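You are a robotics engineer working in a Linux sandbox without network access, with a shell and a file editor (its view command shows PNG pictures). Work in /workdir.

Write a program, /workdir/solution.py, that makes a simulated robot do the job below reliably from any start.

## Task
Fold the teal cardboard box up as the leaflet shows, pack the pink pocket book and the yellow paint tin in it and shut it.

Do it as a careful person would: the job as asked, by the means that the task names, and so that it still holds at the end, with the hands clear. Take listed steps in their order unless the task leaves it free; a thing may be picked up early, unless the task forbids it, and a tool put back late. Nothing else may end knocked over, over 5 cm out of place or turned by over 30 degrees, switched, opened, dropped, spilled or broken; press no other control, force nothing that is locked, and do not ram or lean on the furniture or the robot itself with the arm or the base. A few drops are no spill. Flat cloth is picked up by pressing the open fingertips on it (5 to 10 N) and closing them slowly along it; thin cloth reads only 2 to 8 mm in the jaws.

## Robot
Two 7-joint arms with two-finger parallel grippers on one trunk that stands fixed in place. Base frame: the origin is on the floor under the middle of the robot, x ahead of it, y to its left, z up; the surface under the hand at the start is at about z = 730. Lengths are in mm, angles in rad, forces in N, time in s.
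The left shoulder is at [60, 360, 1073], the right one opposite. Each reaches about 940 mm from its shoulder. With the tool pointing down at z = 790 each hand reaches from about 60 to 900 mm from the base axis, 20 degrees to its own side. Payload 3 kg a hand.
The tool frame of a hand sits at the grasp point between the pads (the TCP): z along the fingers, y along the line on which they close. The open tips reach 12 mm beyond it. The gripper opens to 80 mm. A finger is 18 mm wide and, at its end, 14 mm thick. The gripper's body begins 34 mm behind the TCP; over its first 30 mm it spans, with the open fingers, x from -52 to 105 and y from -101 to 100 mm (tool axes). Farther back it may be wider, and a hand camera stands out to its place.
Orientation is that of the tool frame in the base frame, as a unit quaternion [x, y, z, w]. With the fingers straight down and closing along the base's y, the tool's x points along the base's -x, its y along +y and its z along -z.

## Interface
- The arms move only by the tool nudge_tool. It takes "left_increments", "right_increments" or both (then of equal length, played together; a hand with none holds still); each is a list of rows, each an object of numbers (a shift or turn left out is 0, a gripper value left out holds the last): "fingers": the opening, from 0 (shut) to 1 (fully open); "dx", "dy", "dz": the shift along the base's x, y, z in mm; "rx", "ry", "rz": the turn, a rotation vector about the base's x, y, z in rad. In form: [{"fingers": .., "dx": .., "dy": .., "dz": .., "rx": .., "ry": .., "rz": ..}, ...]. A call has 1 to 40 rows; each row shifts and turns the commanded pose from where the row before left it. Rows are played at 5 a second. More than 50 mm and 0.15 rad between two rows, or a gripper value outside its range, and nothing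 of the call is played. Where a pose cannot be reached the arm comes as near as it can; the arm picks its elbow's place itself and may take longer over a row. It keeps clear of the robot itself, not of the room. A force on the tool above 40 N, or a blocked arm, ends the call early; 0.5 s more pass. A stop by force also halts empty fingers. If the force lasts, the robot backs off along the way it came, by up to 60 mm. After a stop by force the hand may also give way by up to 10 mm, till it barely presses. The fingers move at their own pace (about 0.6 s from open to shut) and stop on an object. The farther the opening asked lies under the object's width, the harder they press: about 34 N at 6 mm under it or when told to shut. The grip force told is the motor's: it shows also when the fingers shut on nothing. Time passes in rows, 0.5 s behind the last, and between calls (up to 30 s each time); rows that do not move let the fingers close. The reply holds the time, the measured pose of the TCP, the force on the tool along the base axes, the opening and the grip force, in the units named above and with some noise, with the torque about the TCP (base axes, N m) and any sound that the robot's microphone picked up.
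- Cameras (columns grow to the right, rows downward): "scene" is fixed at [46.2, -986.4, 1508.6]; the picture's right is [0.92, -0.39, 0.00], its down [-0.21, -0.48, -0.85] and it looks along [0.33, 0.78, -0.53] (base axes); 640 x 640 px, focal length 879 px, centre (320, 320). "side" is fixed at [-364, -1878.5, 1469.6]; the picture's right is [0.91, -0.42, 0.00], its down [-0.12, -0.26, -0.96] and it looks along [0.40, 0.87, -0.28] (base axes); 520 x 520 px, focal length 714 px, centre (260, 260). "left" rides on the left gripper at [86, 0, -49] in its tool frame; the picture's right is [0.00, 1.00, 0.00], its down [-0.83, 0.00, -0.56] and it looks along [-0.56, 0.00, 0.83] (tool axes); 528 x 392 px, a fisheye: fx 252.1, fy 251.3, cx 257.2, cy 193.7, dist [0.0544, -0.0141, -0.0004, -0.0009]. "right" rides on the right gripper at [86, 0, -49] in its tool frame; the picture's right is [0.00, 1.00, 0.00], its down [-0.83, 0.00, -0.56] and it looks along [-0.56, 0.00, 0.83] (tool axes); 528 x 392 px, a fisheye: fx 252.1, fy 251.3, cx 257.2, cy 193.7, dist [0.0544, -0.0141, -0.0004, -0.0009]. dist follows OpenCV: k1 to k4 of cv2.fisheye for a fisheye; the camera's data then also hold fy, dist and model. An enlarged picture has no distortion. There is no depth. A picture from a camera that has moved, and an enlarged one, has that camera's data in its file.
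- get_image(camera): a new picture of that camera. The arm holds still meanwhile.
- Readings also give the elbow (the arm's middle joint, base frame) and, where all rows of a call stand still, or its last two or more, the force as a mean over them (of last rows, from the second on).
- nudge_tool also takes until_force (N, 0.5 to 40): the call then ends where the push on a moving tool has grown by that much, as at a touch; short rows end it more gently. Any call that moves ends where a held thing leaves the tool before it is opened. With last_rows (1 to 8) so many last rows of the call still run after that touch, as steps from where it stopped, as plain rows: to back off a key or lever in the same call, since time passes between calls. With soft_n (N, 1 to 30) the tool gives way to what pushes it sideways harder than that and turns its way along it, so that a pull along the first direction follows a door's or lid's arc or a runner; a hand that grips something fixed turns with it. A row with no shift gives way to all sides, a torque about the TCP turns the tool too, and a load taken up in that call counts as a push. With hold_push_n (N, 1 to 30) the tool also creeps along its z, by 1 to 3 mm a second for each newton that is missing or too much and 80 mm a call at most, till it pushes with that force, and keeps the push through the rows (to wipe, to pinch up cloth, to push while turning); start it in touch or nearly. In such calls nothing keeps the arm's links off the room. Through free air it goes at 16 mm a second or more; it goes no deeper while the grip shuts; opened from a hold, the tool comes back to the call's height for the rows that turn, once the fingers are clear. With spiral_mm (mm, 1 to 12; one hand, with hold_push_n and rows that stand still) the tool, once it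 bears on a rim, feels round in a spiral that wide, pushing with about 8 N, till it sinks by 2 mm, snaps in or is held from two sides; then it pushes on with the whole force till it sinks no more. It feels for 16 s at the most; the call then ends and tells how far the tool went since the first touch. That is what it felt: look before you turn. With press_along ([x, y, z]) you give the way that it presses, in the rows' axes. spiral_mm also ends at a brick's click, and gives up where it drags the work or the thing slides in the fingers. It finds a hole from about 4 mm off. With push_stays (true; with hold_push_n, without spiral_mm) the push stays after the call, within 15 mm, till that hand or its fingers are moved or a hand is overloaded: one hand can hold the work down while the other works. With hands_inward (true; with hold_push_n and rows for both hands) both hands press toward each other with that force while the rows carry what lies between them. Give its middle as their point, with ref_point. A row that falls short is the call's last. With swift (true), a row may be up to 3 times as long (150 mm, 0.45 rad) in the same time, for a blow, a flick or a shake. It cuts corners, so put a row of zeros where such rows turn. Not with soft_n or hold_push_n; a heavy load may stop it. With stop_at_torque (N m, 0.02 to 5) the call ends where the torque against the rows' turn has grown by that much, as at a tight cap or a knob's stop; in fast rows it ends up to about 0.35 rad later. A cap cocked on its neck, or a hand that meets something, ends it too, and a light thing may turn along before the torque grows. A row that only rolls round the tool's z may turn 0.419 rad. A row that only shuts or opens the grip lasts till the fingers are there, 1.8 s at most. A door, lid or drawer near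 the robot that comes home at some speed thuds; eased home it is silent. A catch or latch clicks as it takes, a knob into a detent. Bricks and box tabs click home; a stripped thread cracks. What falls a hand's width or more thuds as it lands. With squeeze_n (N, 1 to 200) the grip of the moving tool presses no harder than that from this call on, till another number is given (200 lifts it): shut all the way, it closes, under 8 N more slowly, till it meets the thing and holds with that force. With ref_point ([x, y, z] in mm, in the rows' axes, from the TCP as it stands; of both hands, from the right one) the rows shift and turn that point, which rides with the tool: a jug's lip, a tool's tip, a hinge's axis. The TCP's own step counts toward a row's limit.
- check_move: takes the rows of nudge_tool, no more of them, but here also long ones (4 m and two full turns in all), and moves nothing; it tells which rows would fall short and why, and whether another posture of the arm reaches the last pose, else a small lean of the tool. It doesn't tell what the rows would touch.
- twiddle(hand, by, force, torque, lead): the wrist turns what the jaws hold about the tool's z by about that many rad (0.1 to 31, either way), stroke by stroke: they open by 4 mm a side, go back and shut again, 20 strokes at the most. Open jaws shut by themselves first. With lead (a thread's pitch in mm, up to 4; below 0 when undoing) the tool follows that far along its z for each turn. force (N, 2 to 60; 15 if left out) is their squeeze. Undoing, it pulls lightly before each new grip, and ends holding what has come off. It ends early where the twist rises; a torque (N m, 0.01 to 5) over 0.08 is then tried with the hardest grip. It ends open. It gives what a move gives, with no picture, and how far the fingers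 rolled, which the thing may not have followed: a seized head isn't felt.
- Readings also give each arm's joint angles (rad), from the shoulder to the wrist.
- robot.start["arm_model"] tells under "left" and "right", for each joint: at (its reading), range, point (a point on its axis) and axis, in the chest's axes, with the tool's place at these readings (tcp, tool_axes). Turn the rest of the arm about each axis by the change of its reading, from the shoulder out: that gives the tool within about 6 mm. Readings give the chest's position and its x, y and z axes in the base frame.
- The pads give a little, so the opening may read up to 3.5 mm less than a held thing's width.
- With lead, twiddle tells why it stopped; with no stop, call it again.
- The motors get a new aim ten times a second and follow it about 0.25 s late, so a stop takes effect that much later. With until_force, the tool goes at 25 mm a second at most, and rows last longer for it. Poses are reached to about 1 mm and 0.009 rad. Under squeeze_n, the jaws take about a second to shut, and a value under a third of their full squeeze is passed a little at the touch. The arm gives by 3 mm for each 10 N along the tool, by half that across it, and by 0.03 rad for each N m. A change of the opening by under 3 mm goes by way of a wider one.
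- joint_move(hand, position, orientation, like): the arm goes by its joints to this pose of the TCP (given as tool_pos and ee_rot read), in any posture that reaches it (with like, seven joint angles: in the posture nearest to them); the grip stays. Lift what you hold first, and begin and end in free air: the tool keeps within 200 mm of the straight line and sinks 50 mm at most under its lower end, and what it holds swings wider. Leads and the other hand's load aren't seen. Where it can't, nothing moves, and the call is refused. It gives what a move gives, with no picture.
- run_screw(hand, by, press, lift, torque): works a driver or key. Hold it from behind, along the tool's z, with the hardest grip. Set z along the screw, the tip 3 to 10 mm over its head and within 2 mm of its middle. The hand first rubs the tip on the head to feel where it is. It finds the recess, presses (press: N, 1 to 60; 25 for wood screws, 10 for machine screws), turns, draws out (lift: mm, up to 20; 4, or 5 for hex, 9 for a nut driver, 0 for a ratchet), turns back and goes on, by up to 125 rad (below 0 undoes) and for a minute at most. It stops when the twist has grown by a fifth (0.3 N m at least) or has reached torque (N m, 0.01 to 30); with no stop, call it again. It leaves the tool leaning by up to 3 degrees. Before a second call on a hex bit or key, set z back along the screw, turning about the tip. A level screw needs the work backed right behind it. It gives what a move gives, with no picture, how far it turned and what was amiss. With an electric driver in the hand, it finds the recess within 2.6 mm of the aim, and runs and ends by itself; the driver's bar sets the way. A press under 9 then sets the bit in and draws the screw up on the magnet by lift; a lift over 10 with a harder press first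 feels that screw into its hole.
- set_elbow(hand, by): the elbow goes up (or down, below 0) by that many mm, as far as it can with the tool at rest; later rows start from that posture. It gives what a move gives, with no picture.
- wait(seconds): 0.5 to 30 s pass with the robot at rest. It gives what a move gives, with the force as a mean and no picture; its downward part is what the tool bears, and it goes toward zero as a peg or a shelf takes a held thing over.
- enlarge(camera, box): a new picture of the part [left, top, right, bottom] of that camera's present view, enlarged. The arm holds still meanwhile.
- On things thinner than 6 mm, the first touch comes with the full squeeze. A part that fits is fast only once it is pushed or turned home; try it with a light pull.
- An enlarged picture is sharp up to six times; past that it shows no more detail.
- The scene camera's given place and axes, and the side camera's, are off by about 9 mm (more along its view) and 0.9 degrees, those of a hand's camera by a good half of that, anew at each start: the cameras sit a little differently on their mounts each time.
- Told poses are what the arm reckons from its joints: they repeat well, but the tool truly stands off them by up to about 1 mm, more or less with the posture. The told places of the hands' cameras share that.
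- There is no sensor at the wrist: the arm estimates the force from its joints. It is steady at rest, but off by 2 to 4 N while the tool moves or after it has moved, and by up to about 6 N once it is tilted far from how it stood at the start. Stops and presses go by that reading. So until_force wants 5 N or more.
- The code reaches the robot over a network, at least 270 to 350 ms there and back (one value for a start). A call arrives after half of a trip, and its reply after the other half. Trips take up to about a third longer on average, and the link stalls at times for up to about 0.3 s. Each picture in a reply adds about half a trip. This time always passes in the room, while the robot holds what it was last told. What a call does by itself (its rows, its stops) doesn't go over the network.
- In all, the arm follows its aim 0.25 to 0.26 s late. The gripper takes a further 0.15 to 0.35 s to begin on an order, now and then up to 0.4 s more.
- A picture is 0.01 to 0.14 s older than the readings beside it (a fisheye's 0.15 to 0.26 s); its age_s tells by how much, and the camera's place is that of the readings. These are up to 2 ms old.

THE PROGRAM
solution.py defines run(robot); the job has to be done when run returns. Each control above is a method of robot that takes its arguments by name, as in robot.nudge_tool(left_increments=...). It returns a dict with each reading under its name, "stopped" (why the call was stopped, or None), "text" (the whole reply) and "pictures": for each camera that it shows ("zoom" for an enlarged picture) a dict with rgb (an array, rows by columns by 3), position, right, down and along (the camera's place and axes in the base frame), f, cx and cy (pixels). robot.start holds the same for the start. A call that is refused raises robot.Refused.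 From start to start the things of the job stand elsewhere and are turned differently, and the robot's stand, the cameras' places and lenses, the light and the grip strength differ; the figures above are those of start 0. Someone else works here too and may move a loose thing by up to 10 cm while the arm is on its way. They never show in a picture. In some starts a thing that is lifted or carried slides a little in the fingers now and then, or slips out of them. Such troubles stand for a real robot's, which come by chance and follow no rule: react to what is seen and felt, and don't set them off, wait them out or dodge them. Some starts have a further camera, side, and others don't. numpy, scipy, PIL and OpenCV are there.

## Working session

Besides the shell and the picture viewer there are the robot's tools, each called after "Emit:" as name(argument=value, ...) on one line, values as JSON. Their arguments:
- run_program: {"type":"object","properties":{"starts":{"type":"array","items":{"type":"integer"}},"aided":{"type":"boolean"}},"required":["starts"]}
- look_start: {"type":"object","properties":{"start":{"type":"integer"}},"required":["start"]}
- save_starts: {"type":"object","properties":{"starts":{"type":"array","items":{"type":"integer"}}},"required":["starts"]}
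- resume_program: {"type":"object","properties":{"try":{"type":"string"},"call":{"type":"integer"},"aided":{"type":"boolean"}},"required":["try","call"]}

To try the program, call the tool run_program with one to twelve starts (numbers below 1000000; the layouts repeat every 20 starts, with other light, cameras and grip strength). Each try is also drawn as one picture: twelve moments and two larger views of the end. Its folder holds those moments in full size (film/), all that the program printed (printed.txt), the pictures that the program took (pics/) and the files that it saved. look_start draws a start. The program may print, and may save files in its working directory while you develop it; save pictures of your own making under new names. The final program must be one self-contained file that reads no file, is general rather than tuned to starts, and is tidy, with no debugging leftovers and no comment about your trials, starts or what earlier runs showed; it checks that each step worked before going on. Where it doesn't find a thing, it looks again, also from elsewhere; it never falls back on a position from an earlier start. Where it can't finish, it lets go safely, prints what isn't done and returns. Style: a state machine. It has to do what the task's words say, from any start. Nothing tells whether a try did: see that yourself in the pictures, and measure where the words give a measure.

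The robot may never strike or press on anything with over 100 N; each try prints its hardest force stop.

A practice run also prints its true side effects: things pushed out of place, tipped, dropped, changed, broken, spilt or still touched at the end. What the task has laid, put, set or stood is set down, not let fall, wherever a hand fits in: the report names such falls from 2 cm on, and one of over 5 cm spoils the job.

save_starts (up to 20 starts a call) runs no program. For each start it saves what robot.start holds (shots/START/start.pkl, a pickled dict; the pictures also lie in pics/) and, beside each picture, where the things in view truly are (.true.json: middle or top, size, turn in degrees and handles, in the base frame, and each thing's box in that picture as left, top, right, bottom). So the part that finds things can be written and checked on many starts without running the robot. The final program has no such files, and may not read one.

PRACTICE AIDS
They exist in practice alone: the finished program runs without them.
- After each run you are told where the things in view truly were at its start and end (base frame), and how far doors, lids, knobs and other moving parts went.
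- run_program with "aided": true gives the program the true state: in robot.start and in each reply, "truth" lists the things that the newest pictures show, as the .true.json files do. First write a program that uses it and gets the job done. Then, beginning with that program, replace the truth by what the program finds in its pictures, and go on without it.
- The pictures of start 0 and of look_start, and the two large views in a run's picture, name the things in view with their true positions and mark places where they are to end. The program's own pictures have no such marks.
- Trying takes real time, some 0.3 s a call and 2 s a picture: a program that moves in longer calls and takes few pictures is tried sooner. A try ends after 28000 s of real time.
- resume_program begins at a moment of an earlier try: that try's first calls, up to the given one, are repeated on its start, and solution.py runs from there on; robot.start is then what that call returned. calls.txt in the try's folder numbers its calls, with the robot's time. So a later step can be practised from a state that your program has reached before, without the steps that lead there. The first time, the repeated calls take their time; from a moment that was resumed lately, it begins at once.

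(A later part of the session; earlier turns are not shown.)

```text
truly, at the start (base frame, mm): teal cardboard box middle [478.0, -91.0, 731.0], turned -5.0 degrees; pink pocket book middle [467.0, 407.0, 740.0], turned -69.0 degrees; teal cardboard box inside top [478.0, -89.0, 733.0], turned -5.0 degrees; yellow paint tin middle [599.0, 356.0, 739.0], turned 105.0 degrees; teal cardboard box back wall middle [488.0, 10.0, 731.0], turned to -0.0 degrees (shut 90.0, open 0.0); teal cardboard box right side middle [583.0, -101.0, 731.0], turned to -0.0 degrees (shut 90.0, open 0.0); teal cardboard box left side middle [373.0, -81.0, 731.0], turned to -0.0 degrees (shut 90.0, open 0.0); teal cardboard box right back ear middle [593.0, -1.0, 731.0], turned to 0.0 degrees (shut 90.0, open 0.0); teal cardboard box left back ear middle [383.0, 19.0, 731.0], turned to 0.0 degrees (shut 90.0, open 0.0); teal cardboard box front wall middle [468.0, -191.0, 731.0], turned to -0.0 degrees (shut 90.0, open 0.0); teal cardboard box wall top middle [466.0, -218.0, 731.0], turned to -0.0 degrees (shut 90.0, open 0.0); teal cardboard box right front ear middle [573.0, -203.0, 731.0], turned to -0.0 degrees (shut 90.0, open 0.0); teal cardboard box left front ear middle [363.0, -183.0, 731.0], turned to -0.0 degrees (shut 90.0, open 0.0); teal cardboard box lid middle [497.0, 105.0, 731.0], turned to 0.0 degrees (shut 90.0, open 0.0); teal cardboard box inner wall middle [463.0, -245.0, 731.0], turned to 0.0 degrees (shut 90.0, open 0.0); teal cardboard box right lid wing middle [592.0, 99.0, 731.0], turned to 0.0 degrees (shut 90.0, open 0.0)
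truly, at the end (base frame, mm): teal cardboard box middle [458.0, -60.0, 731.0], turned 0.0 degrees; pink pocket book middle [459.0, -88.0, 743.0], turned 0.0 degrees; teal cardboard box inside top [458.0, -58.0, 733.0], turned 0.0 degrees; yellow paint tin middle [459.0, -15.0, 742.0], turned 180.0 degrees; teal cardboard box wall top middle [458.0, -133.0, 780.0], turned to 87.1 degrees (shut 90.0, open 0.0); teal cardboard box right front ear middle [510.0, -133.0, 756.0], turned to 89.6 degrees (shut 90.0, open 0.0); teal cardboard box front wall middle [458.0, -137.0, 756.0], turned to 89.4 degrees (shut 90.0, open 0.0); teal cardboard box inner wall middle [458.0, -130.0, 756.0], turned to 92.0 degrees (shut 90.0, open 0.0); teal cardboard box lid flap middle [458.0, -125.0, 756.0], turned to 85.5 degrees (shut 90.0, open 0.0); teal cardboard box lid middle [458.0, -53.0, 777.0], turned to 94.2 degrees (shut 90.0, open 0.0); teal cardboard box left front ear middle [405.0, -133.0, 756.0], turned to 89.6 degrees (shut 90.0, open 0.0); teal cardboard box right lid wing middle [534.0, -55.0, 759.0], turned to 93.2 degrees (shut 90.0, open 0.0); teal cardboard box right side middle [540.0, -60.0, 756.0], turned to 89.6 degrees (shut 90.0, open 0.0); teal cardboard box back wall middle [458.0, 18.0, 756.0], turned to 87.5 degrees (shut 90.0, open 0.0); teal cardboard box right back ear middle [513.0, 13.0, 756.0], turned to 89.4 degrees (shut 90.0, open 0.0); teal cardboard box left lid wing middle [381.0, -55.0, 759.0], turned to 91.6 degrees (shut 90.0, open 0.0)
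truly, parts that move: teal cardboard box back wall turns from 90 (shut) to 0 (open) degrees: -0 at the start, -0.9 to 90.6 on the way, 87.5 at the end; teal cardboard box right side turns from 90 (shut) to 0 (open) degrees: -0 at the start, -0 to 144.2 on the way, 89.6 at the end; teal cardboard box left side turns from 90 (shut) to 0 (open) degrees: -0 at the start, -0 to 142 on the way, 89.6 at the end; teal cardboard box right back ear turns from 90 (shut) to 0 (open) degrees: 0 at the start, -17.9 to 91.4 on the way, 89.4 at the end; teal cardboard box left back ear turns from 90 (shut) to 0 (open) degrees: 0 at the start, -12.4 to 91.4 on the way, 89.4 at the end; teal cardboard box front wall turns from 90 (shut) to 0 (open) degrees: -0 at the start, -0 to 90.5 on the way, 89.4 at the end; teal cardboard box wall top turns from 90 (shut) to 0 (open) degrees: -0 at the start, -0 to 97.2 on the way, 87.1 at the end; teal cardboard box right front ear turns from 90 (shut) to 0 (open) degrees: -0 at the start, -17.6 to 90.6 on the way, 89.6 at the end
The box is folded, packed and shut.

start 2009: the program ran to its end; ended at 937 s after 373 calls; force stops 0; side effects: none; picture: runs/096_start2009/film.png
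truly, at the start (base frame, mm): teal cardboard box middle [587.0, 21.0, 731.0], turned 134.0 degrees; pink pocket book middle [443.0, 374.0, 740.0], turned -128.0 degrees; teal cardboard box inside top [586.0, 20.0, 733.0], turned 134.0 degrees; yellow paint tin middle [608.0, 332.0, 739.0], turned 35.0 degrees; teal cardboard box back wall middle [514.0, -49.0, 731.0], turned to -0.0 degrees (shut 90.0, open 0.0); teal cardboard box left back ear middle [588.0, -124.0, 731.0], turned to 0.0 degrees (shut 90.0, open 0.0); teal cardboard box left side middle [660.0, -55.0, 731.0], turned to -0.0 degrees (shut 90.0, open 0.0); teal cardboard box lid middle [446.0, -115.0, 731.0], turned to 0.0 degrees (shut 90.0, open 0.0); teal cardboard box right back ear middle [442.0, 28.0, 731.0], turned to 0.0 degrees (shut 90.0, open 0.0); teal cardboard box right side middle [514.0, 97.0, 731.0], turned to 0.0 degrees (shut 90.0, open 0.0); teal cardboard box left lid wing middle [509.0, -186.0, 731.0], turned to 0.0 degrees (shut 90.0, open 0.0); teal cardboard box front wall middle [660.0, 91.0, 731.0], turned to -0.0 degrees (shut 90.0, open 0.0); teal cardboard box left front ear middle [734.0, 16.0, 731.0], turned to -0.0 degrees (shut 90.0, open 0.0); teal cardboard box right lid wing middle [377.0, -48.0, 731.0], turned to 0.0 degrees (shut 90.0, open 0.0); teal cardboard box wall top middle [680.0, 110.0, 731.0], turned to -0.0 degrees (shut 90.0, open 0.0); teal cardboard box right front ear middle [588.0, 168.0, 731.0], turned to -0.0 degrees (shut 90.0, open 0.0)
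truly, at the end (base frame, mm): teal cardboard box middle [491.0, 54.0, 731.0], turned -180.0 degrees; pink pocket book middle [493.0, 83.0, 743.0], turned 180.0 degrees; teal cardboard box inside top [491.0, 52.0, 733.0], turned -180.0 degrees; yellow paint tin middle [492.0, 9.0, 742.0], turned 1.0 degrees; teal cardboard box wall top middle [491.0, 128.0, 780.0], turned to 87.5 degrees (shut 90.0, open 0.0); teal cardboard box front wall middle [491.0, 131.0, 756.0], turned to 89.4 degrees (shut 90.0, open 0.0); teal cardboard box inner wall middle [491.0, 124.0, 756.0], turned to 91.6 degrees (shut 90.0, open 0.0); teal cardboard box lid flap middle [491.0, 119.0, 756.0], turned to 85.8 degrees (shut 90.0, open 0.0); teal cardboard box lid middle [491.0, 47.0, 778.0], turned to 93.9 degrees (shut 90.0, open 0.0); teal cardboard box left front ear middle [543.0, 128.0, 756.0], turned to 89.6 degrees (shut 90.0, open 0.0); teal cardboard box right front ear middle [438.0, 127.0, 756.0], turned to 89.6 degrees (shut 90.0, open 0.0); teal cardboard box left lid wing middle [567.0, 50.0, 759.0], turned to 93.7 degrees (shut 90.0, open 0.0); teal cardboard box right lid wing middle [415.0, 49.0, 759.0], turned to 91.7 degrees (shut 90.0, open 0.0); teal cardboard box back wall middle [492.0, -23.0, 756.0], turned to 87.5 degrees (shut 90.0, open 0.0); teal cardboard box left side middle [573.0, 55.0, 756.0], turned to 89.5 degrees (shut 90.0, open 0.0); teal cardboard box right side middle [409.0, 54.0, 756.0], turned to 89.5 degrees (shut 90.0, open 0.0)
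truly, parts that move: teal cardboard box back wall turns from 90 (shut) to 0 (open) degrees: -0 at the start, -0.2 to 90.5 on the way, 87.5 at the end; teal cardboard box left back ear turns from 90 (shut) to 0 (open) degrees: 0 at the start, -17.3 to 90.4 on the way, 89.4 at the end; teal cardboard box left side turns from 90 (shut) to 0 (open) degrees: -0 at the start, -0 to 143.9 on the way, 89.5 at the end; teal cardboard box lid turns from 90 (shut) to 0 (open) degrees: 0 at the start, -0.1 to 93.9 on the way, 93.9 at the end; teal cardboard box right back ear turns from 90 (shut) to 0 (open) degrees: 0 at the start, -13.1 to 90.4 on the way, 89.4 at the end; teal cardboard box right side turns from 90 (shut) to 0 (open) degrees: 0 at the start, 0 to 142.3 on the way, 89.5 at the end; teal cardboard box left lid wing turns from 90 (shut) to 0 (open) degrees: 0 at the start, 0 to 159.1 on the way, 93.7 at the end; teal cardboard box front wall turns from 90 (shut) to 0 (open) degrees: -0 at the start, -0 to 90.5 on the way, 89.4 at the end
The box is folded, packed and shut.

start 2011: the program ran to its end; ended at 545 s after 257 calls; force stops 18, the hardest at 50 N; side effects: none; picture: runs/096_start2011/film.png
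truly, at the start (base frame, mm): teal cardboard box middle [476.0, -94.0, 731.0], turned -7.0 degrees; pink pocket book middle [380.0, 308.0, 740.0], turned -3.0 degrees; teal cardboard box inside top [476.0, -93.0, 733.0], turned -7.0 degrees; yellow paint tin middle [417.0, 420.0, 739.0], turned 97.0 degrees; box leaflet middle [785.0, 35.0, 863.0], turned -80.0 degrees; teal cardboard box right back ear middle [592.0, -7.0, 731.0], turned to 0.0 degrees (shut 90.0, open 0.0); teal cardboard box right side middle [581.0, -107.0, 731.0], turned to -0.0 degrees (shut 90.0, open 0.0); teal cardboard box right lid wing middle [594.0, 93.0, 731.0], turned to 0.0 degrees (shut 90.0, open 0.0); teal cardboard box lid flap middle [509.0, 191.0, 731.0], turned to 0.0 degrees (shut 90.0, open 0.0); teal cardboard box back wall middle [487.0, 6.0, 731.0], turned to -0.0 degrees (shut 90.0, open 0.0); teal cardboard box left lid wing middle [404.0, 115.0, 731.0], turned to 0.0 degrees (shut 90.0, open 0.0); teal cardboard box right front ear middle [569.0, -208.0, 731.0], turned to -0.0 degrees (shut 90.0, open 0.0); teal cardboard box lid middle [499.0, 101.0, 731.0], turned to 0.0 degrees (shut 90.0, open 0.0); brown sample album middle [679.0, -412.0, 1096.0], turned -90.0 degrees; teal cardboard box front wall middle [464.0, -194.0, 731.0], turned to -0.0 degrees (shut 90.0, open 0.0); teal cardboard box wall top middle [461.0, -222.0, 731.0], turned to -0.0 degrees (shut 90.0, open 0.0)
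truly, at the end (base frame, mm): teal cardboard box middle [435.0, -50.0, 731.0], turned 0.0 degrees; pink pocket book middle [380.0, 308.0, 740.0], turned -6.0 degrees; teal cardboard box inside top [435.0, -48.0, 733.0], turned 0.0 degrees; yellow paint tin middle [417.0, 420.0, 739.0], turned 97.0 degrees; teal cardboard box wall top middle [435.0, -123.0, 780.0], turned to 86.7 degrees (shut 90.0, open 0.0); teal cardboard box right front ear middle [488.0, -123.0, 756.0], turned to 89.6 degrees (shut 90.0, open 0.0); teal cardboard box front wall middle [435.0, -127.0, 756.0], turned to 89.4 degrees (shut 90.0, open 0.0); teal cardboard box inner wall middle [435.0, -120.0, 756.0], turned to 92.4 degrees (shut 90.0, open 0.0); teal cardboard box right side middle [517.0, -50.0, 756.0], turned to 89.0 degrees (shut 90.0, open 0.0); teal cardboard box right lid wing middle [531.0, 149.0, 732.0], turned to 0.2 degrees (shut 90.0, open 0.0); teal cardboard box left front ear middle [383.0, -123.0, 756.0], turned to 89.6 degrees (shut 90.0, open 0.0); teal cardboard box lid middle [436.0, 146.0, 731.0], turned to 0.0 degrees (shut 90.0, open 0.0); teal cardboard box right back ear middle [490.0, 25.0, 756.0], turned to 85.8 degrees (shut 90.0, open 0.0); teal cardboard box lid flap middle [436.0, 236.0, 738.0], turned to 19.9 degrees (shut 90.0, open 0.0); teal cardboard box back wall middle [436.0, 51.0, 731.0], turned to -0.0 degrees (shut 90.0, open 0.0); teal cardboard box left back ear middle [380.0, 26.0, 756.0], turned to 84.1 degrees (shut 90.0, open 0.0)
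truly, parts that move: teal cardboard box right back ear turns from 90 (shut) to 0 (open) degrees: 0 at the start, -16.4 to 86.8 on the way, 85.8 at the end; teal cardboard box right side turns from 90 (shut) to 0 (open) degrees: -0 at the start, -0 to 143.5 on the way, 89 at the end; teal cardboard box right lid wing turns from 90 (shut) to 0 (open) degrees: 0 at the start, 0 to 0.2 on the way, 0.2 at the end; teal cardboard box lid flap turns from 90 (shut) to 0 (open) degrees: 0 at the start, 0 to 45.3 on the way, 19.9 at the end; teal cardboard box back wall turns from 90 (shut) to 0 (open) degrees: -0 at the start, -0.1 to 0.1 on the way, -0 at the end; teal cardboard box left lid wing turns from 90 (shut) to 0 (open) degrees: 0 at the start, 0 to 0.3 on the way, 0.3 at the end; teal cardboard box right front ear turns from 90 (shut) to 0 (open) degrees: -0 at the start, -16 to 90.6 on the way, 89.6 at the end; teal cardboard box lid turns from 90 (shut) to 0 (open) degrees: 0 at the start, -0.1 to 0.1 on the way, 0 at the end
Could not fold the back wall up: stopped in row 4 (left hand): the force on the tool passed its limit at 49 N (the readings are from after the stop); the commanded pose is now the measured one. Looking again.
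Could not fold the back wall up: stopped in row 3 (left hand): the force on the tool passed its limit at 40 N (the readings are from after the stop); the commanded pose is now the measured one. Looking again.
Could not fold the back wall up: stopped in row 3 (left hand): the force on the tool passed its limit at 40 N (the readings are from after the stop); the commanded pose is now the measured one. Looking again.
Could not fold the back wall up: stopped in row 3 (left hand): the force on the tool passed its limit at 40 N (the readings are from after the stop); the commanded pose is now the measured one. Looking again.
Could not fold the back wall up: stopped in row 4 (left hand): the force on the tool passed its limit at 47 N (the readings are from after the stop); the commanded pose is now the measured one. Looking again.
Not done: fold the back wall up; fold a wing of the lid up; fold the flap of the lid up; pack the pocket book; pack the paint tin; shut the lid.

start 2016: the program ran to its end; ended at 906 s after 367 calls; force stops 0; side effects: none; picture: runs/096_start2016/film.png
truly, at the start (base frame, mm): teal cardboard box middle [464.0, -48.0, 731.0], turned 3.0 degrees; pink pocket book middle [451.0, 388.0, 740.0], turned 88.0 degrees; teal cardboard box inside top [464.0, -46.0, 733.0], turned 3.0 degrees; yellow paint tin middle [569.0, 335.0, 739.0], turned -33.0 degrees; teal cardboard box lid flap middle [449.0, 239.0, 731.0], turned to 0.0 degrees (shut 90.0, open 0.0); teal cardboard box lid middle [454.0, 148.0, 731.0], turned to 0.0 degrees (shut 90.0, open 0.0); teal cardboard box front wall middle [469.0, -149.0, 731.0], turned to -0.0 degrees (shut 90.0, open 0.0); teal cardboard box right side middle [569.0, -43.0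, 731.0], turned to -0.0 degrees (shut 90.0, open 0.0); teal cardboard box right lid wing middle [549.0, 156.0, 731.0], turned to 0.0 degrees (shut 90.0, open 0.0); teal cardboard box wall top middle [470.0, -176.0, 731.0], turned to -0.0 degrees (shut 90.0, open 0.0); teal cardboard box back wall middle [459.0, 53.0, 731.0], turned to -0.0 degrees (shut 90.0, open 0.0); teal cardboard box left side middle [358.0, -54.0, 731.0], turned to -0.0 degrees (shut 90.0, open 0.0); teal cardboard box right front ear middle [574.0, -145.0, 731.0], turned to -0.0 degrees (shut 90.0, open 0.0); teal cardboard box inner wall middle [472.0, -203.0, 731.0], turned to 0.0 degrees (shut 90.0, open 0.0); teal cardboard box left lid wing middle [358.0, 146.0, 731.0], turned to 0.0 degrees (shut 90.0, open 0.0); teal cardboard box right back ear middle [564.0, 57.0, 731.0], turned to 0.0 degrees (shut 90.0, open 0.0)
truly, at the end (base frame, mm): teal cardboard box middle [466.0, -61.0, 731.0], turned 0.0 degrees; pink pocket book middle [470.0, -88.0, 743.0], turned 0.0 degrees; teal cardboard box inside top [466.0, -60.0, 733.0], turned 0.0 degrees; yellow paint tin middle [467.0, -14.0, 742.0], turned 0.0 degrees; teal cardboard box wall top middle [466.0, -135.0, 780.0], turned to 86.5 degrees (shut 90.0, open 0.0); teal cardboard box front wall middle [466.0, -138.0, 756.0], turned to 89.4 degrees (shut 90.0, open 0.0); teal cardboard box inner wall middle [466.0, -131.0, 756.0], turned to 92.6 degrees (shut 90.0, open 0.0); teal cardboard box right front ear middle [518.0, -135.0, 756.0], turned to 89.6 degrees (shut 90.0, open 0.0); teal cardboard box lid flap middle [466.0, -127.0, 755.0], turned to 86.2 degrees (shut 90.0, open 0.0); teal cardboard box lid middle [466.0, -55.0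, 777.0], turned to 93.7 degrees (shut 90.0, open 0.0); teal cardboard box left front ear middle [413.0, -135.0, 756.0], turned to 89.6 degrees (shut 90.0, open 0.0); teal cardboard box right lid wing middle [542.0, -57.0, 759.0], turned to 93.5 degrees (shut 90.0, open 0.0); teal cardboard box right side middle [548.0, -62.0, 756.0], turned to 89.5 degrees (shut 90.0, open 0.0); teal cardboard box back wall middle [466.0, 16.0, 756.0], turned to 88.1 degrees (shut 90.0, open 0.0); teal cardboard box left lid wing middle [390.0, -57.0, 759.0], turned to 91.7 degrees (shut 90.0, open 0.0); teal cardboard box right back ear middle [521.0, 12.0, 756.0], turned to 89.5 degrees (shut 90.0, open 0.0)
truly, parts that move: teal cardboard box lid flap turns from 90 (shut) to 0 (open) degrees: 0 at the start, 0 to 133.1 on the way, 86.2 at the end; teal cardboard box lid turns from 90 (shut) to 0 (open) degrees: 0 at the start, -0.1 to 93.7 on the way, 93.7 at the end; teal cardboard box front wall turns from 90 (shut) to 0 (open) degrees: -0 at the start, -0 to 90.5 on the way, 89.4 at the end; teal cardboard box right side turns from 90 (shut) to 0 (open) degrees: -0 at the start, -0 to 144.4 on the way, 89.5 at the end; teal cardboard box right lid wing turns from 90 (shut) to 0 (open) degrees: 0 at the start, 0 to 158.6 on the way, 93.5 at the end; teal cardboard box wall top turns from 90 (shut) to 0 (open) degrees: -0 at the start, -0 to 98.4 on the way, 86.5 at the end; teal cardboard box back wall turns from 90 (shut) to 0 (open) degrees: -0 at the start, -0.3 to 90.6 on the way, 88.1 at the end; teal cardboard box left side turns from 90 (shut) to 0 (open) degrees: -0 at the start, -0 to 144.1 on the way, 89.5 at the end
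The box is folded, packed and shut.

start 2017: the program ran to its end; ended at 971 s after 396 calls; force stops 0; side effects: none; picture: runs/096_start2017/film.png
truly, at the start (base frame, mm): teal cardboard box middle [579.0, -40.0, 731.0], turned 24.0 degrees; pink pocket book middle [538.0, 354.0, 740.0], turned -80.0 degrees; teal cardboard box inside top [578.0, -39.0, 733.0], turned 24.0 degrees; yellow paint tin middle [667.0, 391.0, 739.0], turned -125.0 degrees; teal cardboard box left side middle [483.0, -84.0, 731.0], turned to 0.0 degrees (shut 90.0, open 0.0); teal cardboard box left front ear middle [525.0, -177.0, 731.0], turned to -0.0 degrees (shut 90.0, open 0.0); teal cardboard box front wall middle [620.0, -132.0, 731.0], turned to -0.0 degrees (shut 90.0, open 0.0); teal cardboard box wall top middle [632.0, -157.0, 731.0], turned to -0.0 degrees (shut 90.0, open 0.0); teal cardboard box left back ear middle [442.0, 8.0, 731.0], turned to 0.0 degrees (shut 90.0, open 0.0); teal cardboard box inner wall middle [643.0, -182.0, 731.0], turned to -0.0 degrees (shut 90.0, open 0.0); teal cardboard box back wall middle [537.0, 52.0, 731.0], turned to -0.0 degrees (shut 90.0, open 0.0); teal cardboard box right side middle [675.0, 3.0, 731.0], turned to -0.0 degrees (shut 90.0, open 0.0); teal cardboard box right front ear middle [717.0, -90.0, 731.0], turned to -0.0 degrees (shut 90.0, open 0.0); teal cardboard box right back ear middle [634.0, 95.0, 731.0], turned to 0.0 degrees (shut 90.0, open 0.0); teal cardboard box left lid wing middle [410.0, 102.0, 731.0], turned to 0.0 degrees (shut 90.0, open 0.0); teal cardboard box lid middle [498.0, 139.0, 731.0], turned to -0.0 degrees (shut 90.0, open 0.0)
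truly, at the end (base frame, mm): teal cardboard box middle [562.0, -58.0, 731.0], turned 1.0 degrees; pink pocket book middle [563.0, -87.0, 743.0], turned -179.0 degrees; teal cardboard box inside top [562.0, -56.0, 733.0], turned 1.0 degrees; yellow paint tin middle [562.0, -13.0, 742.0], turned -179.0 degrees; teal cardboard box wall top middle [563.0, -132.0, 780.0], turned to 84.1 degrees (shut 90.0, open 0.0); teal cardboard box lid flap middle [563.0, -123.0, 757.0], turned to 86.1 degrees (shut 90.0, open 0.0); teal cardboard box inner wall middle [563.0, -128.0, 757.0], turned to 95.0 degrees (shut 90.0, open 0.0); teal cardboard box front wall middle [563.0, -135.0, 756.0], turned to 89.4 degrees (shut 90.0, open 0.0); teal cardboard box lid middle [562.0, -51.0, 778.0], turned to 93.6 degrees (shut 90.0, open 0.0); teal cardboard box left front ear middle [511.0, -132.0, 756.0], turned to 89.6 degrees (shut 90.0, open 0.0); teal cardboard box right front ear middle [616.0, -131.0, 756.0], turned to 89.6 degrees (shut 90.0, open 0.0); teal cardboard box left lid wing middle [486.0, -55.0, 760.0], turned to 91.9 degrees (shut 90.0, open 0.0); teal cardboard box right lid wing middle [638.0, -53.0, 760.0], turned to 92.7 degrees (shut 90.0, open 0.0); teal cardboard box left side middle [481.0, -59.0, 756.0], turned to 89.5 degrees (shut 90.0, open 0.0); teal cardboard box right side middle [644.0, -57.0, 756.0], turned to 89.5 degrees (shut 90.0, open 0.0); teal cardboard box back wall middle [561.0, 20.0, 756.0], turned to 87.4 degrees (shut 90.0, open 0.0)
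truly, parts that move: teal cardboard box left side turns from 90 (shut) to 0 (open) degrees: 0 at the start, 0 to 142.2 on the way, 89.5 at the end; teal cardboard box left front ear turns from 90 (shut) to 0 (open) degrees: -0 at the start, -12.6 to 92.6 on the way, 89.6 at the end; teal cardboard box front wall turns from 90 (shut) to 0 (open) degrees: -0 at the start, -0 to 90.6 on the way, 89.4 at the end; teal cardboard box wall top turns from 90 (shut) to 0 (open) degrees: -0 at the start, -0 to 98.4 on the way, 84.1 at the end; teal cardboard box left back ear turns from 90 (shut) to 0 (open) degrees: 0 at the start, -12.9 to 90.1 on the way, 89.4 at the end; teal cardboard box inner wall turns from 90 (shut) to 0 (open) degrees: -0 at the start, -0.1 to 108.8 on the way, 95 at the end; teal cardboard box back wall turns from 90 (shut) to 0 (open) degrees: -0 at the start, -0.1 to 90.6 on the way, 87.4 at the end; teal cardboard box right side turns from 90 (shut) to 0 (open) degrees: -0 at the start, -0 to 143.7 on the way, 89.5 at the end
Could not prise the rim of the lid off the table: the finger slid off its edge. Looking again.
The box is folded, packed and shut.
```

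```bash
cd /workdir; ls; ls p; wc -l p/*; grep -n "FOLDING_ROOM" -r p; md5sum solution.py
```

```text
b.sh
bak
bench.py
bk.py
build.py
c.sh
clear.py
dev.py
ed.py
elb.py
f.sh
gaps.py
kin.py
l.sh
last.sh
m.sh
mg.py
mk.sh
ml.py
mm.sh
mock.py
mont.py
off.py
opt.py
opts.py
p
pics
runs
s.sh
shots
solution.py
src
start0
sw.sh
sw2.py
swivel.py
swlib.py
tmp
a_head.py
b_box.py
c_view.py
d_room.py
e_arms.py
f_fold.py
g_pack.py
h_job.py
   48 p/a_head.py
  115 p/b_box.py
  157 p/c_view.py
  126 p/d_room.py
  209 p/e_arms.py
  261 p/f_fold.py
  123 p/g_pack.py
  482 p/h_job.py
 1521 total
p/g_pack.py:15:FOLDING_ROOM = (((-180, -140), (180, 275)), ((-90, -220), (90, 317)),
p/g_pack.py:48:    room = PACKING_ROOM if box['flap'] > 45 else FOLDING_ROOM
665465b33f8ddb940cf7dd5460c8413f  solution.py
```

```bash
cd /workdir; cat p/g_pack.py
```

```text
# ---------------------------------------------------------------- moving things about

GRIP_HEIGHT = 8         # of the fingertips over an item's underside
CARRY_HEIGHT = 62       # of an item's underside, over the walls
HAND_REACH = 115        # from the TCP to the ends of the gripper's body
SHOULDER = vec(60, 360)
CLING = 0.94            # share of the fingertips' way that the card follows
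SLACK = 3               # how far the arms give before it begins to
SHARES = {BOOK: (-63, 1), TIN: (-63, 73)}   # the stretch of the box, along y, that each item may take
SLOTS = {BOOK: -31, TIN: 42}                # where it is meant to lie
LANDINGS = {BOOK: -12, TIN: 42}             # where it is set down, with room for the fingers
SIDEWAYS = aim(270)
FOLDING_ROOM = (((-180, -140), (180, 275)), ((-90, -220), (90, 317)),
                ((-80, -295), (5, 0)), ((-5, 0), (65, 370)))
PACKING_ROOM = (((-115, -100), (150, 310)),)


def leeway(table, side):
    """The range of x in which the box leaves room for a finger at its edge on that side, or else for both arms."""
    ranges = {NEAR: (table.near + 138, np.inf), FAR: (-np.inf, table.far - 213)}
    return ranges.get(side, (min(348, table.far - 207), table.far - 180))


def work_pose(box, table, side=0, aside=None):
    """The box as it is to lie: square to the robot, with room on that side, and that far toward the FRONT hand."""
    x = np.clip(470, table.near + 150, table.near + 161 + 7 * box.mirror)
    x = min(x, np.clip(362, table.far - 225, table.far - 195))
    x = np.clip(x, *(vec(*leeway(table, side)) + (5, -5)))
    y = -box.mirror * aside if aside else -box.mirror * np.interp(x, (390, 470), (15, 35)) - 12
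    return box.changed({'x': x, 'y': y, 'yaw': box['yaw'] - wrap(box['yaw'], 180)})


def distance(box, other):
    return np.linalg.norm(box.corners() - other.corners(), axis=1).max()


def dragging(pose, shift, angle=0):
    """The way of a hand that moves with a thing, which shifts and turns about the frame's origin."""
    count = 1 + int(np.hypot(np.linalg.norm(shift) / 2.2, angle / 0.8))
    return [Pose(share * shift + turn(Z, share * angle) @ pose.place, turn(Z, share * angle) @ pose.axes, pose.width)
            for share in [*np.linspace(0, 1, count + 1), 1]]


def in_the_way(item, spot, box):
    points = box.from_base(footprint(item, spot))[:, :2]
    room = PACKING_ROOM if box['flap'] > 45 else FOLDING_ROOM
    return any(np.all((points > low) & (points < high), 1).any() for low, high in room)


def in_box(spot, box):
    return np.all(np.abs(box.from_base(spot.place)[:2]) < 65)


def askew(spot, box):
    return abs(wrap(spot.yaw - box['yaw'], 180)) > 4


def berth(box, y):
    return Spot(box.to_base(vec(0, y, CARD)), box['yaw'], True)


def in_slot(item, spot, box):
    """Whether the item lies in its part of the box, clear of where the wings and the flap go."""
    x, y, _ = box.from_base(footprint(item, spot)).T
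    least, most = SHARES[item]
    return np.abs(x).max() < 69 and least < y.min() and y.max() < most


def gap(points, others):
    return cdist(points[:, :2], others[:, :2]).min(initial=np.inf)


def reach(place):
    """How far a place lies from under the left shoulder."""
    return np.linalg.norm(place[:2] - SHOULDER)


def graspable(item, spot, box, table, neighbour, spare=0):
    """Whether the hand has room to take the item; neighbour covers the other item."""
    across = turn(Z, spot.yaw)[:, 1]
    fingers = spot.place + np.outer((item.width / 2 + vec(8, 22, 8, 22)) * (1, 1, -1, -1), across)
    above = spot.place + 1000 * Z
    return (spot.place[1] < table.left - HAND_REACH - spare and reach(spot.place) > 305 + spare
            and gap(spot.place[None], table.leaflet) > 80 + spare
            and gap(fingers, neighbour) > 13 + spare
            and box.cast(above, (fingers - above) / 1000)[0].min() > 993)


def free_spot(item, spot, box, table, neighbour):
    """The nearest place on the table to which the item can slide, to lie handy and out of the way."""
    shifts = lattice(np.arange(-200, 201, 10), np.arange(-200, 201, 10)).reshape(-1, 3)
    covered = footprint(item, spot)
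    for spare in 12, 4:
        room = min(spare - 2, gap(covered, neighbour))
        padded = item._replace(length=item.length + 2 * spare, width=item.width + 2 * spare)
        for shift in sorted(shifts, key=np.linalg.norm):
            goal = spot._replace(place=spot.place + shift)
            if (goal.place[0] > table.near + 58 + spare and graspable(item, goal, box, table, neighbour, spare)
                    and not in_the_way(padded, goal, box)
                    and all(gap(covered + share * shift, neighbour) >= room for share in np.linspace(0.2, 1, 5))):
                return goal
    raise Trouble(f'there is no free place for the {item.name}')


def bearing(place, yaw):
    """The bearing of the left hand's camera along that line which its wrist can take there."""
    least = 100 + np.degrees(np.arctan2(*(place[:2] - SHOULDER)[::-1]))
    return least + (yaw - least) % 180


def holds(arms, hand, item):
    return not arms.aimed(hand).width and abs(arms.measured(hand).width - item.width + 1) < 6


def set_down(arms, hand, item, tip, place):
    """Lower the held item till it stands on something, and let go of it."""
    place = vec(*place) + GRIP_HEIGHT * Z
    arms.go({hand: [tip.at(place + 12 * Z, 5), tip.at(place - 4 * Z, 2)]}, until_force=7)
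    if holds(arms, hand, item) and arms.touch(hand, tip)[2] > place[2] + 13:
        raise Trouble(f'the {item.name} met something on its way down')
    arms.go({hand: [arms.shifted(hand, 0, width=item.width + 6)] * 4 + arms.rise(hand, 80, item.width + 6)})
```

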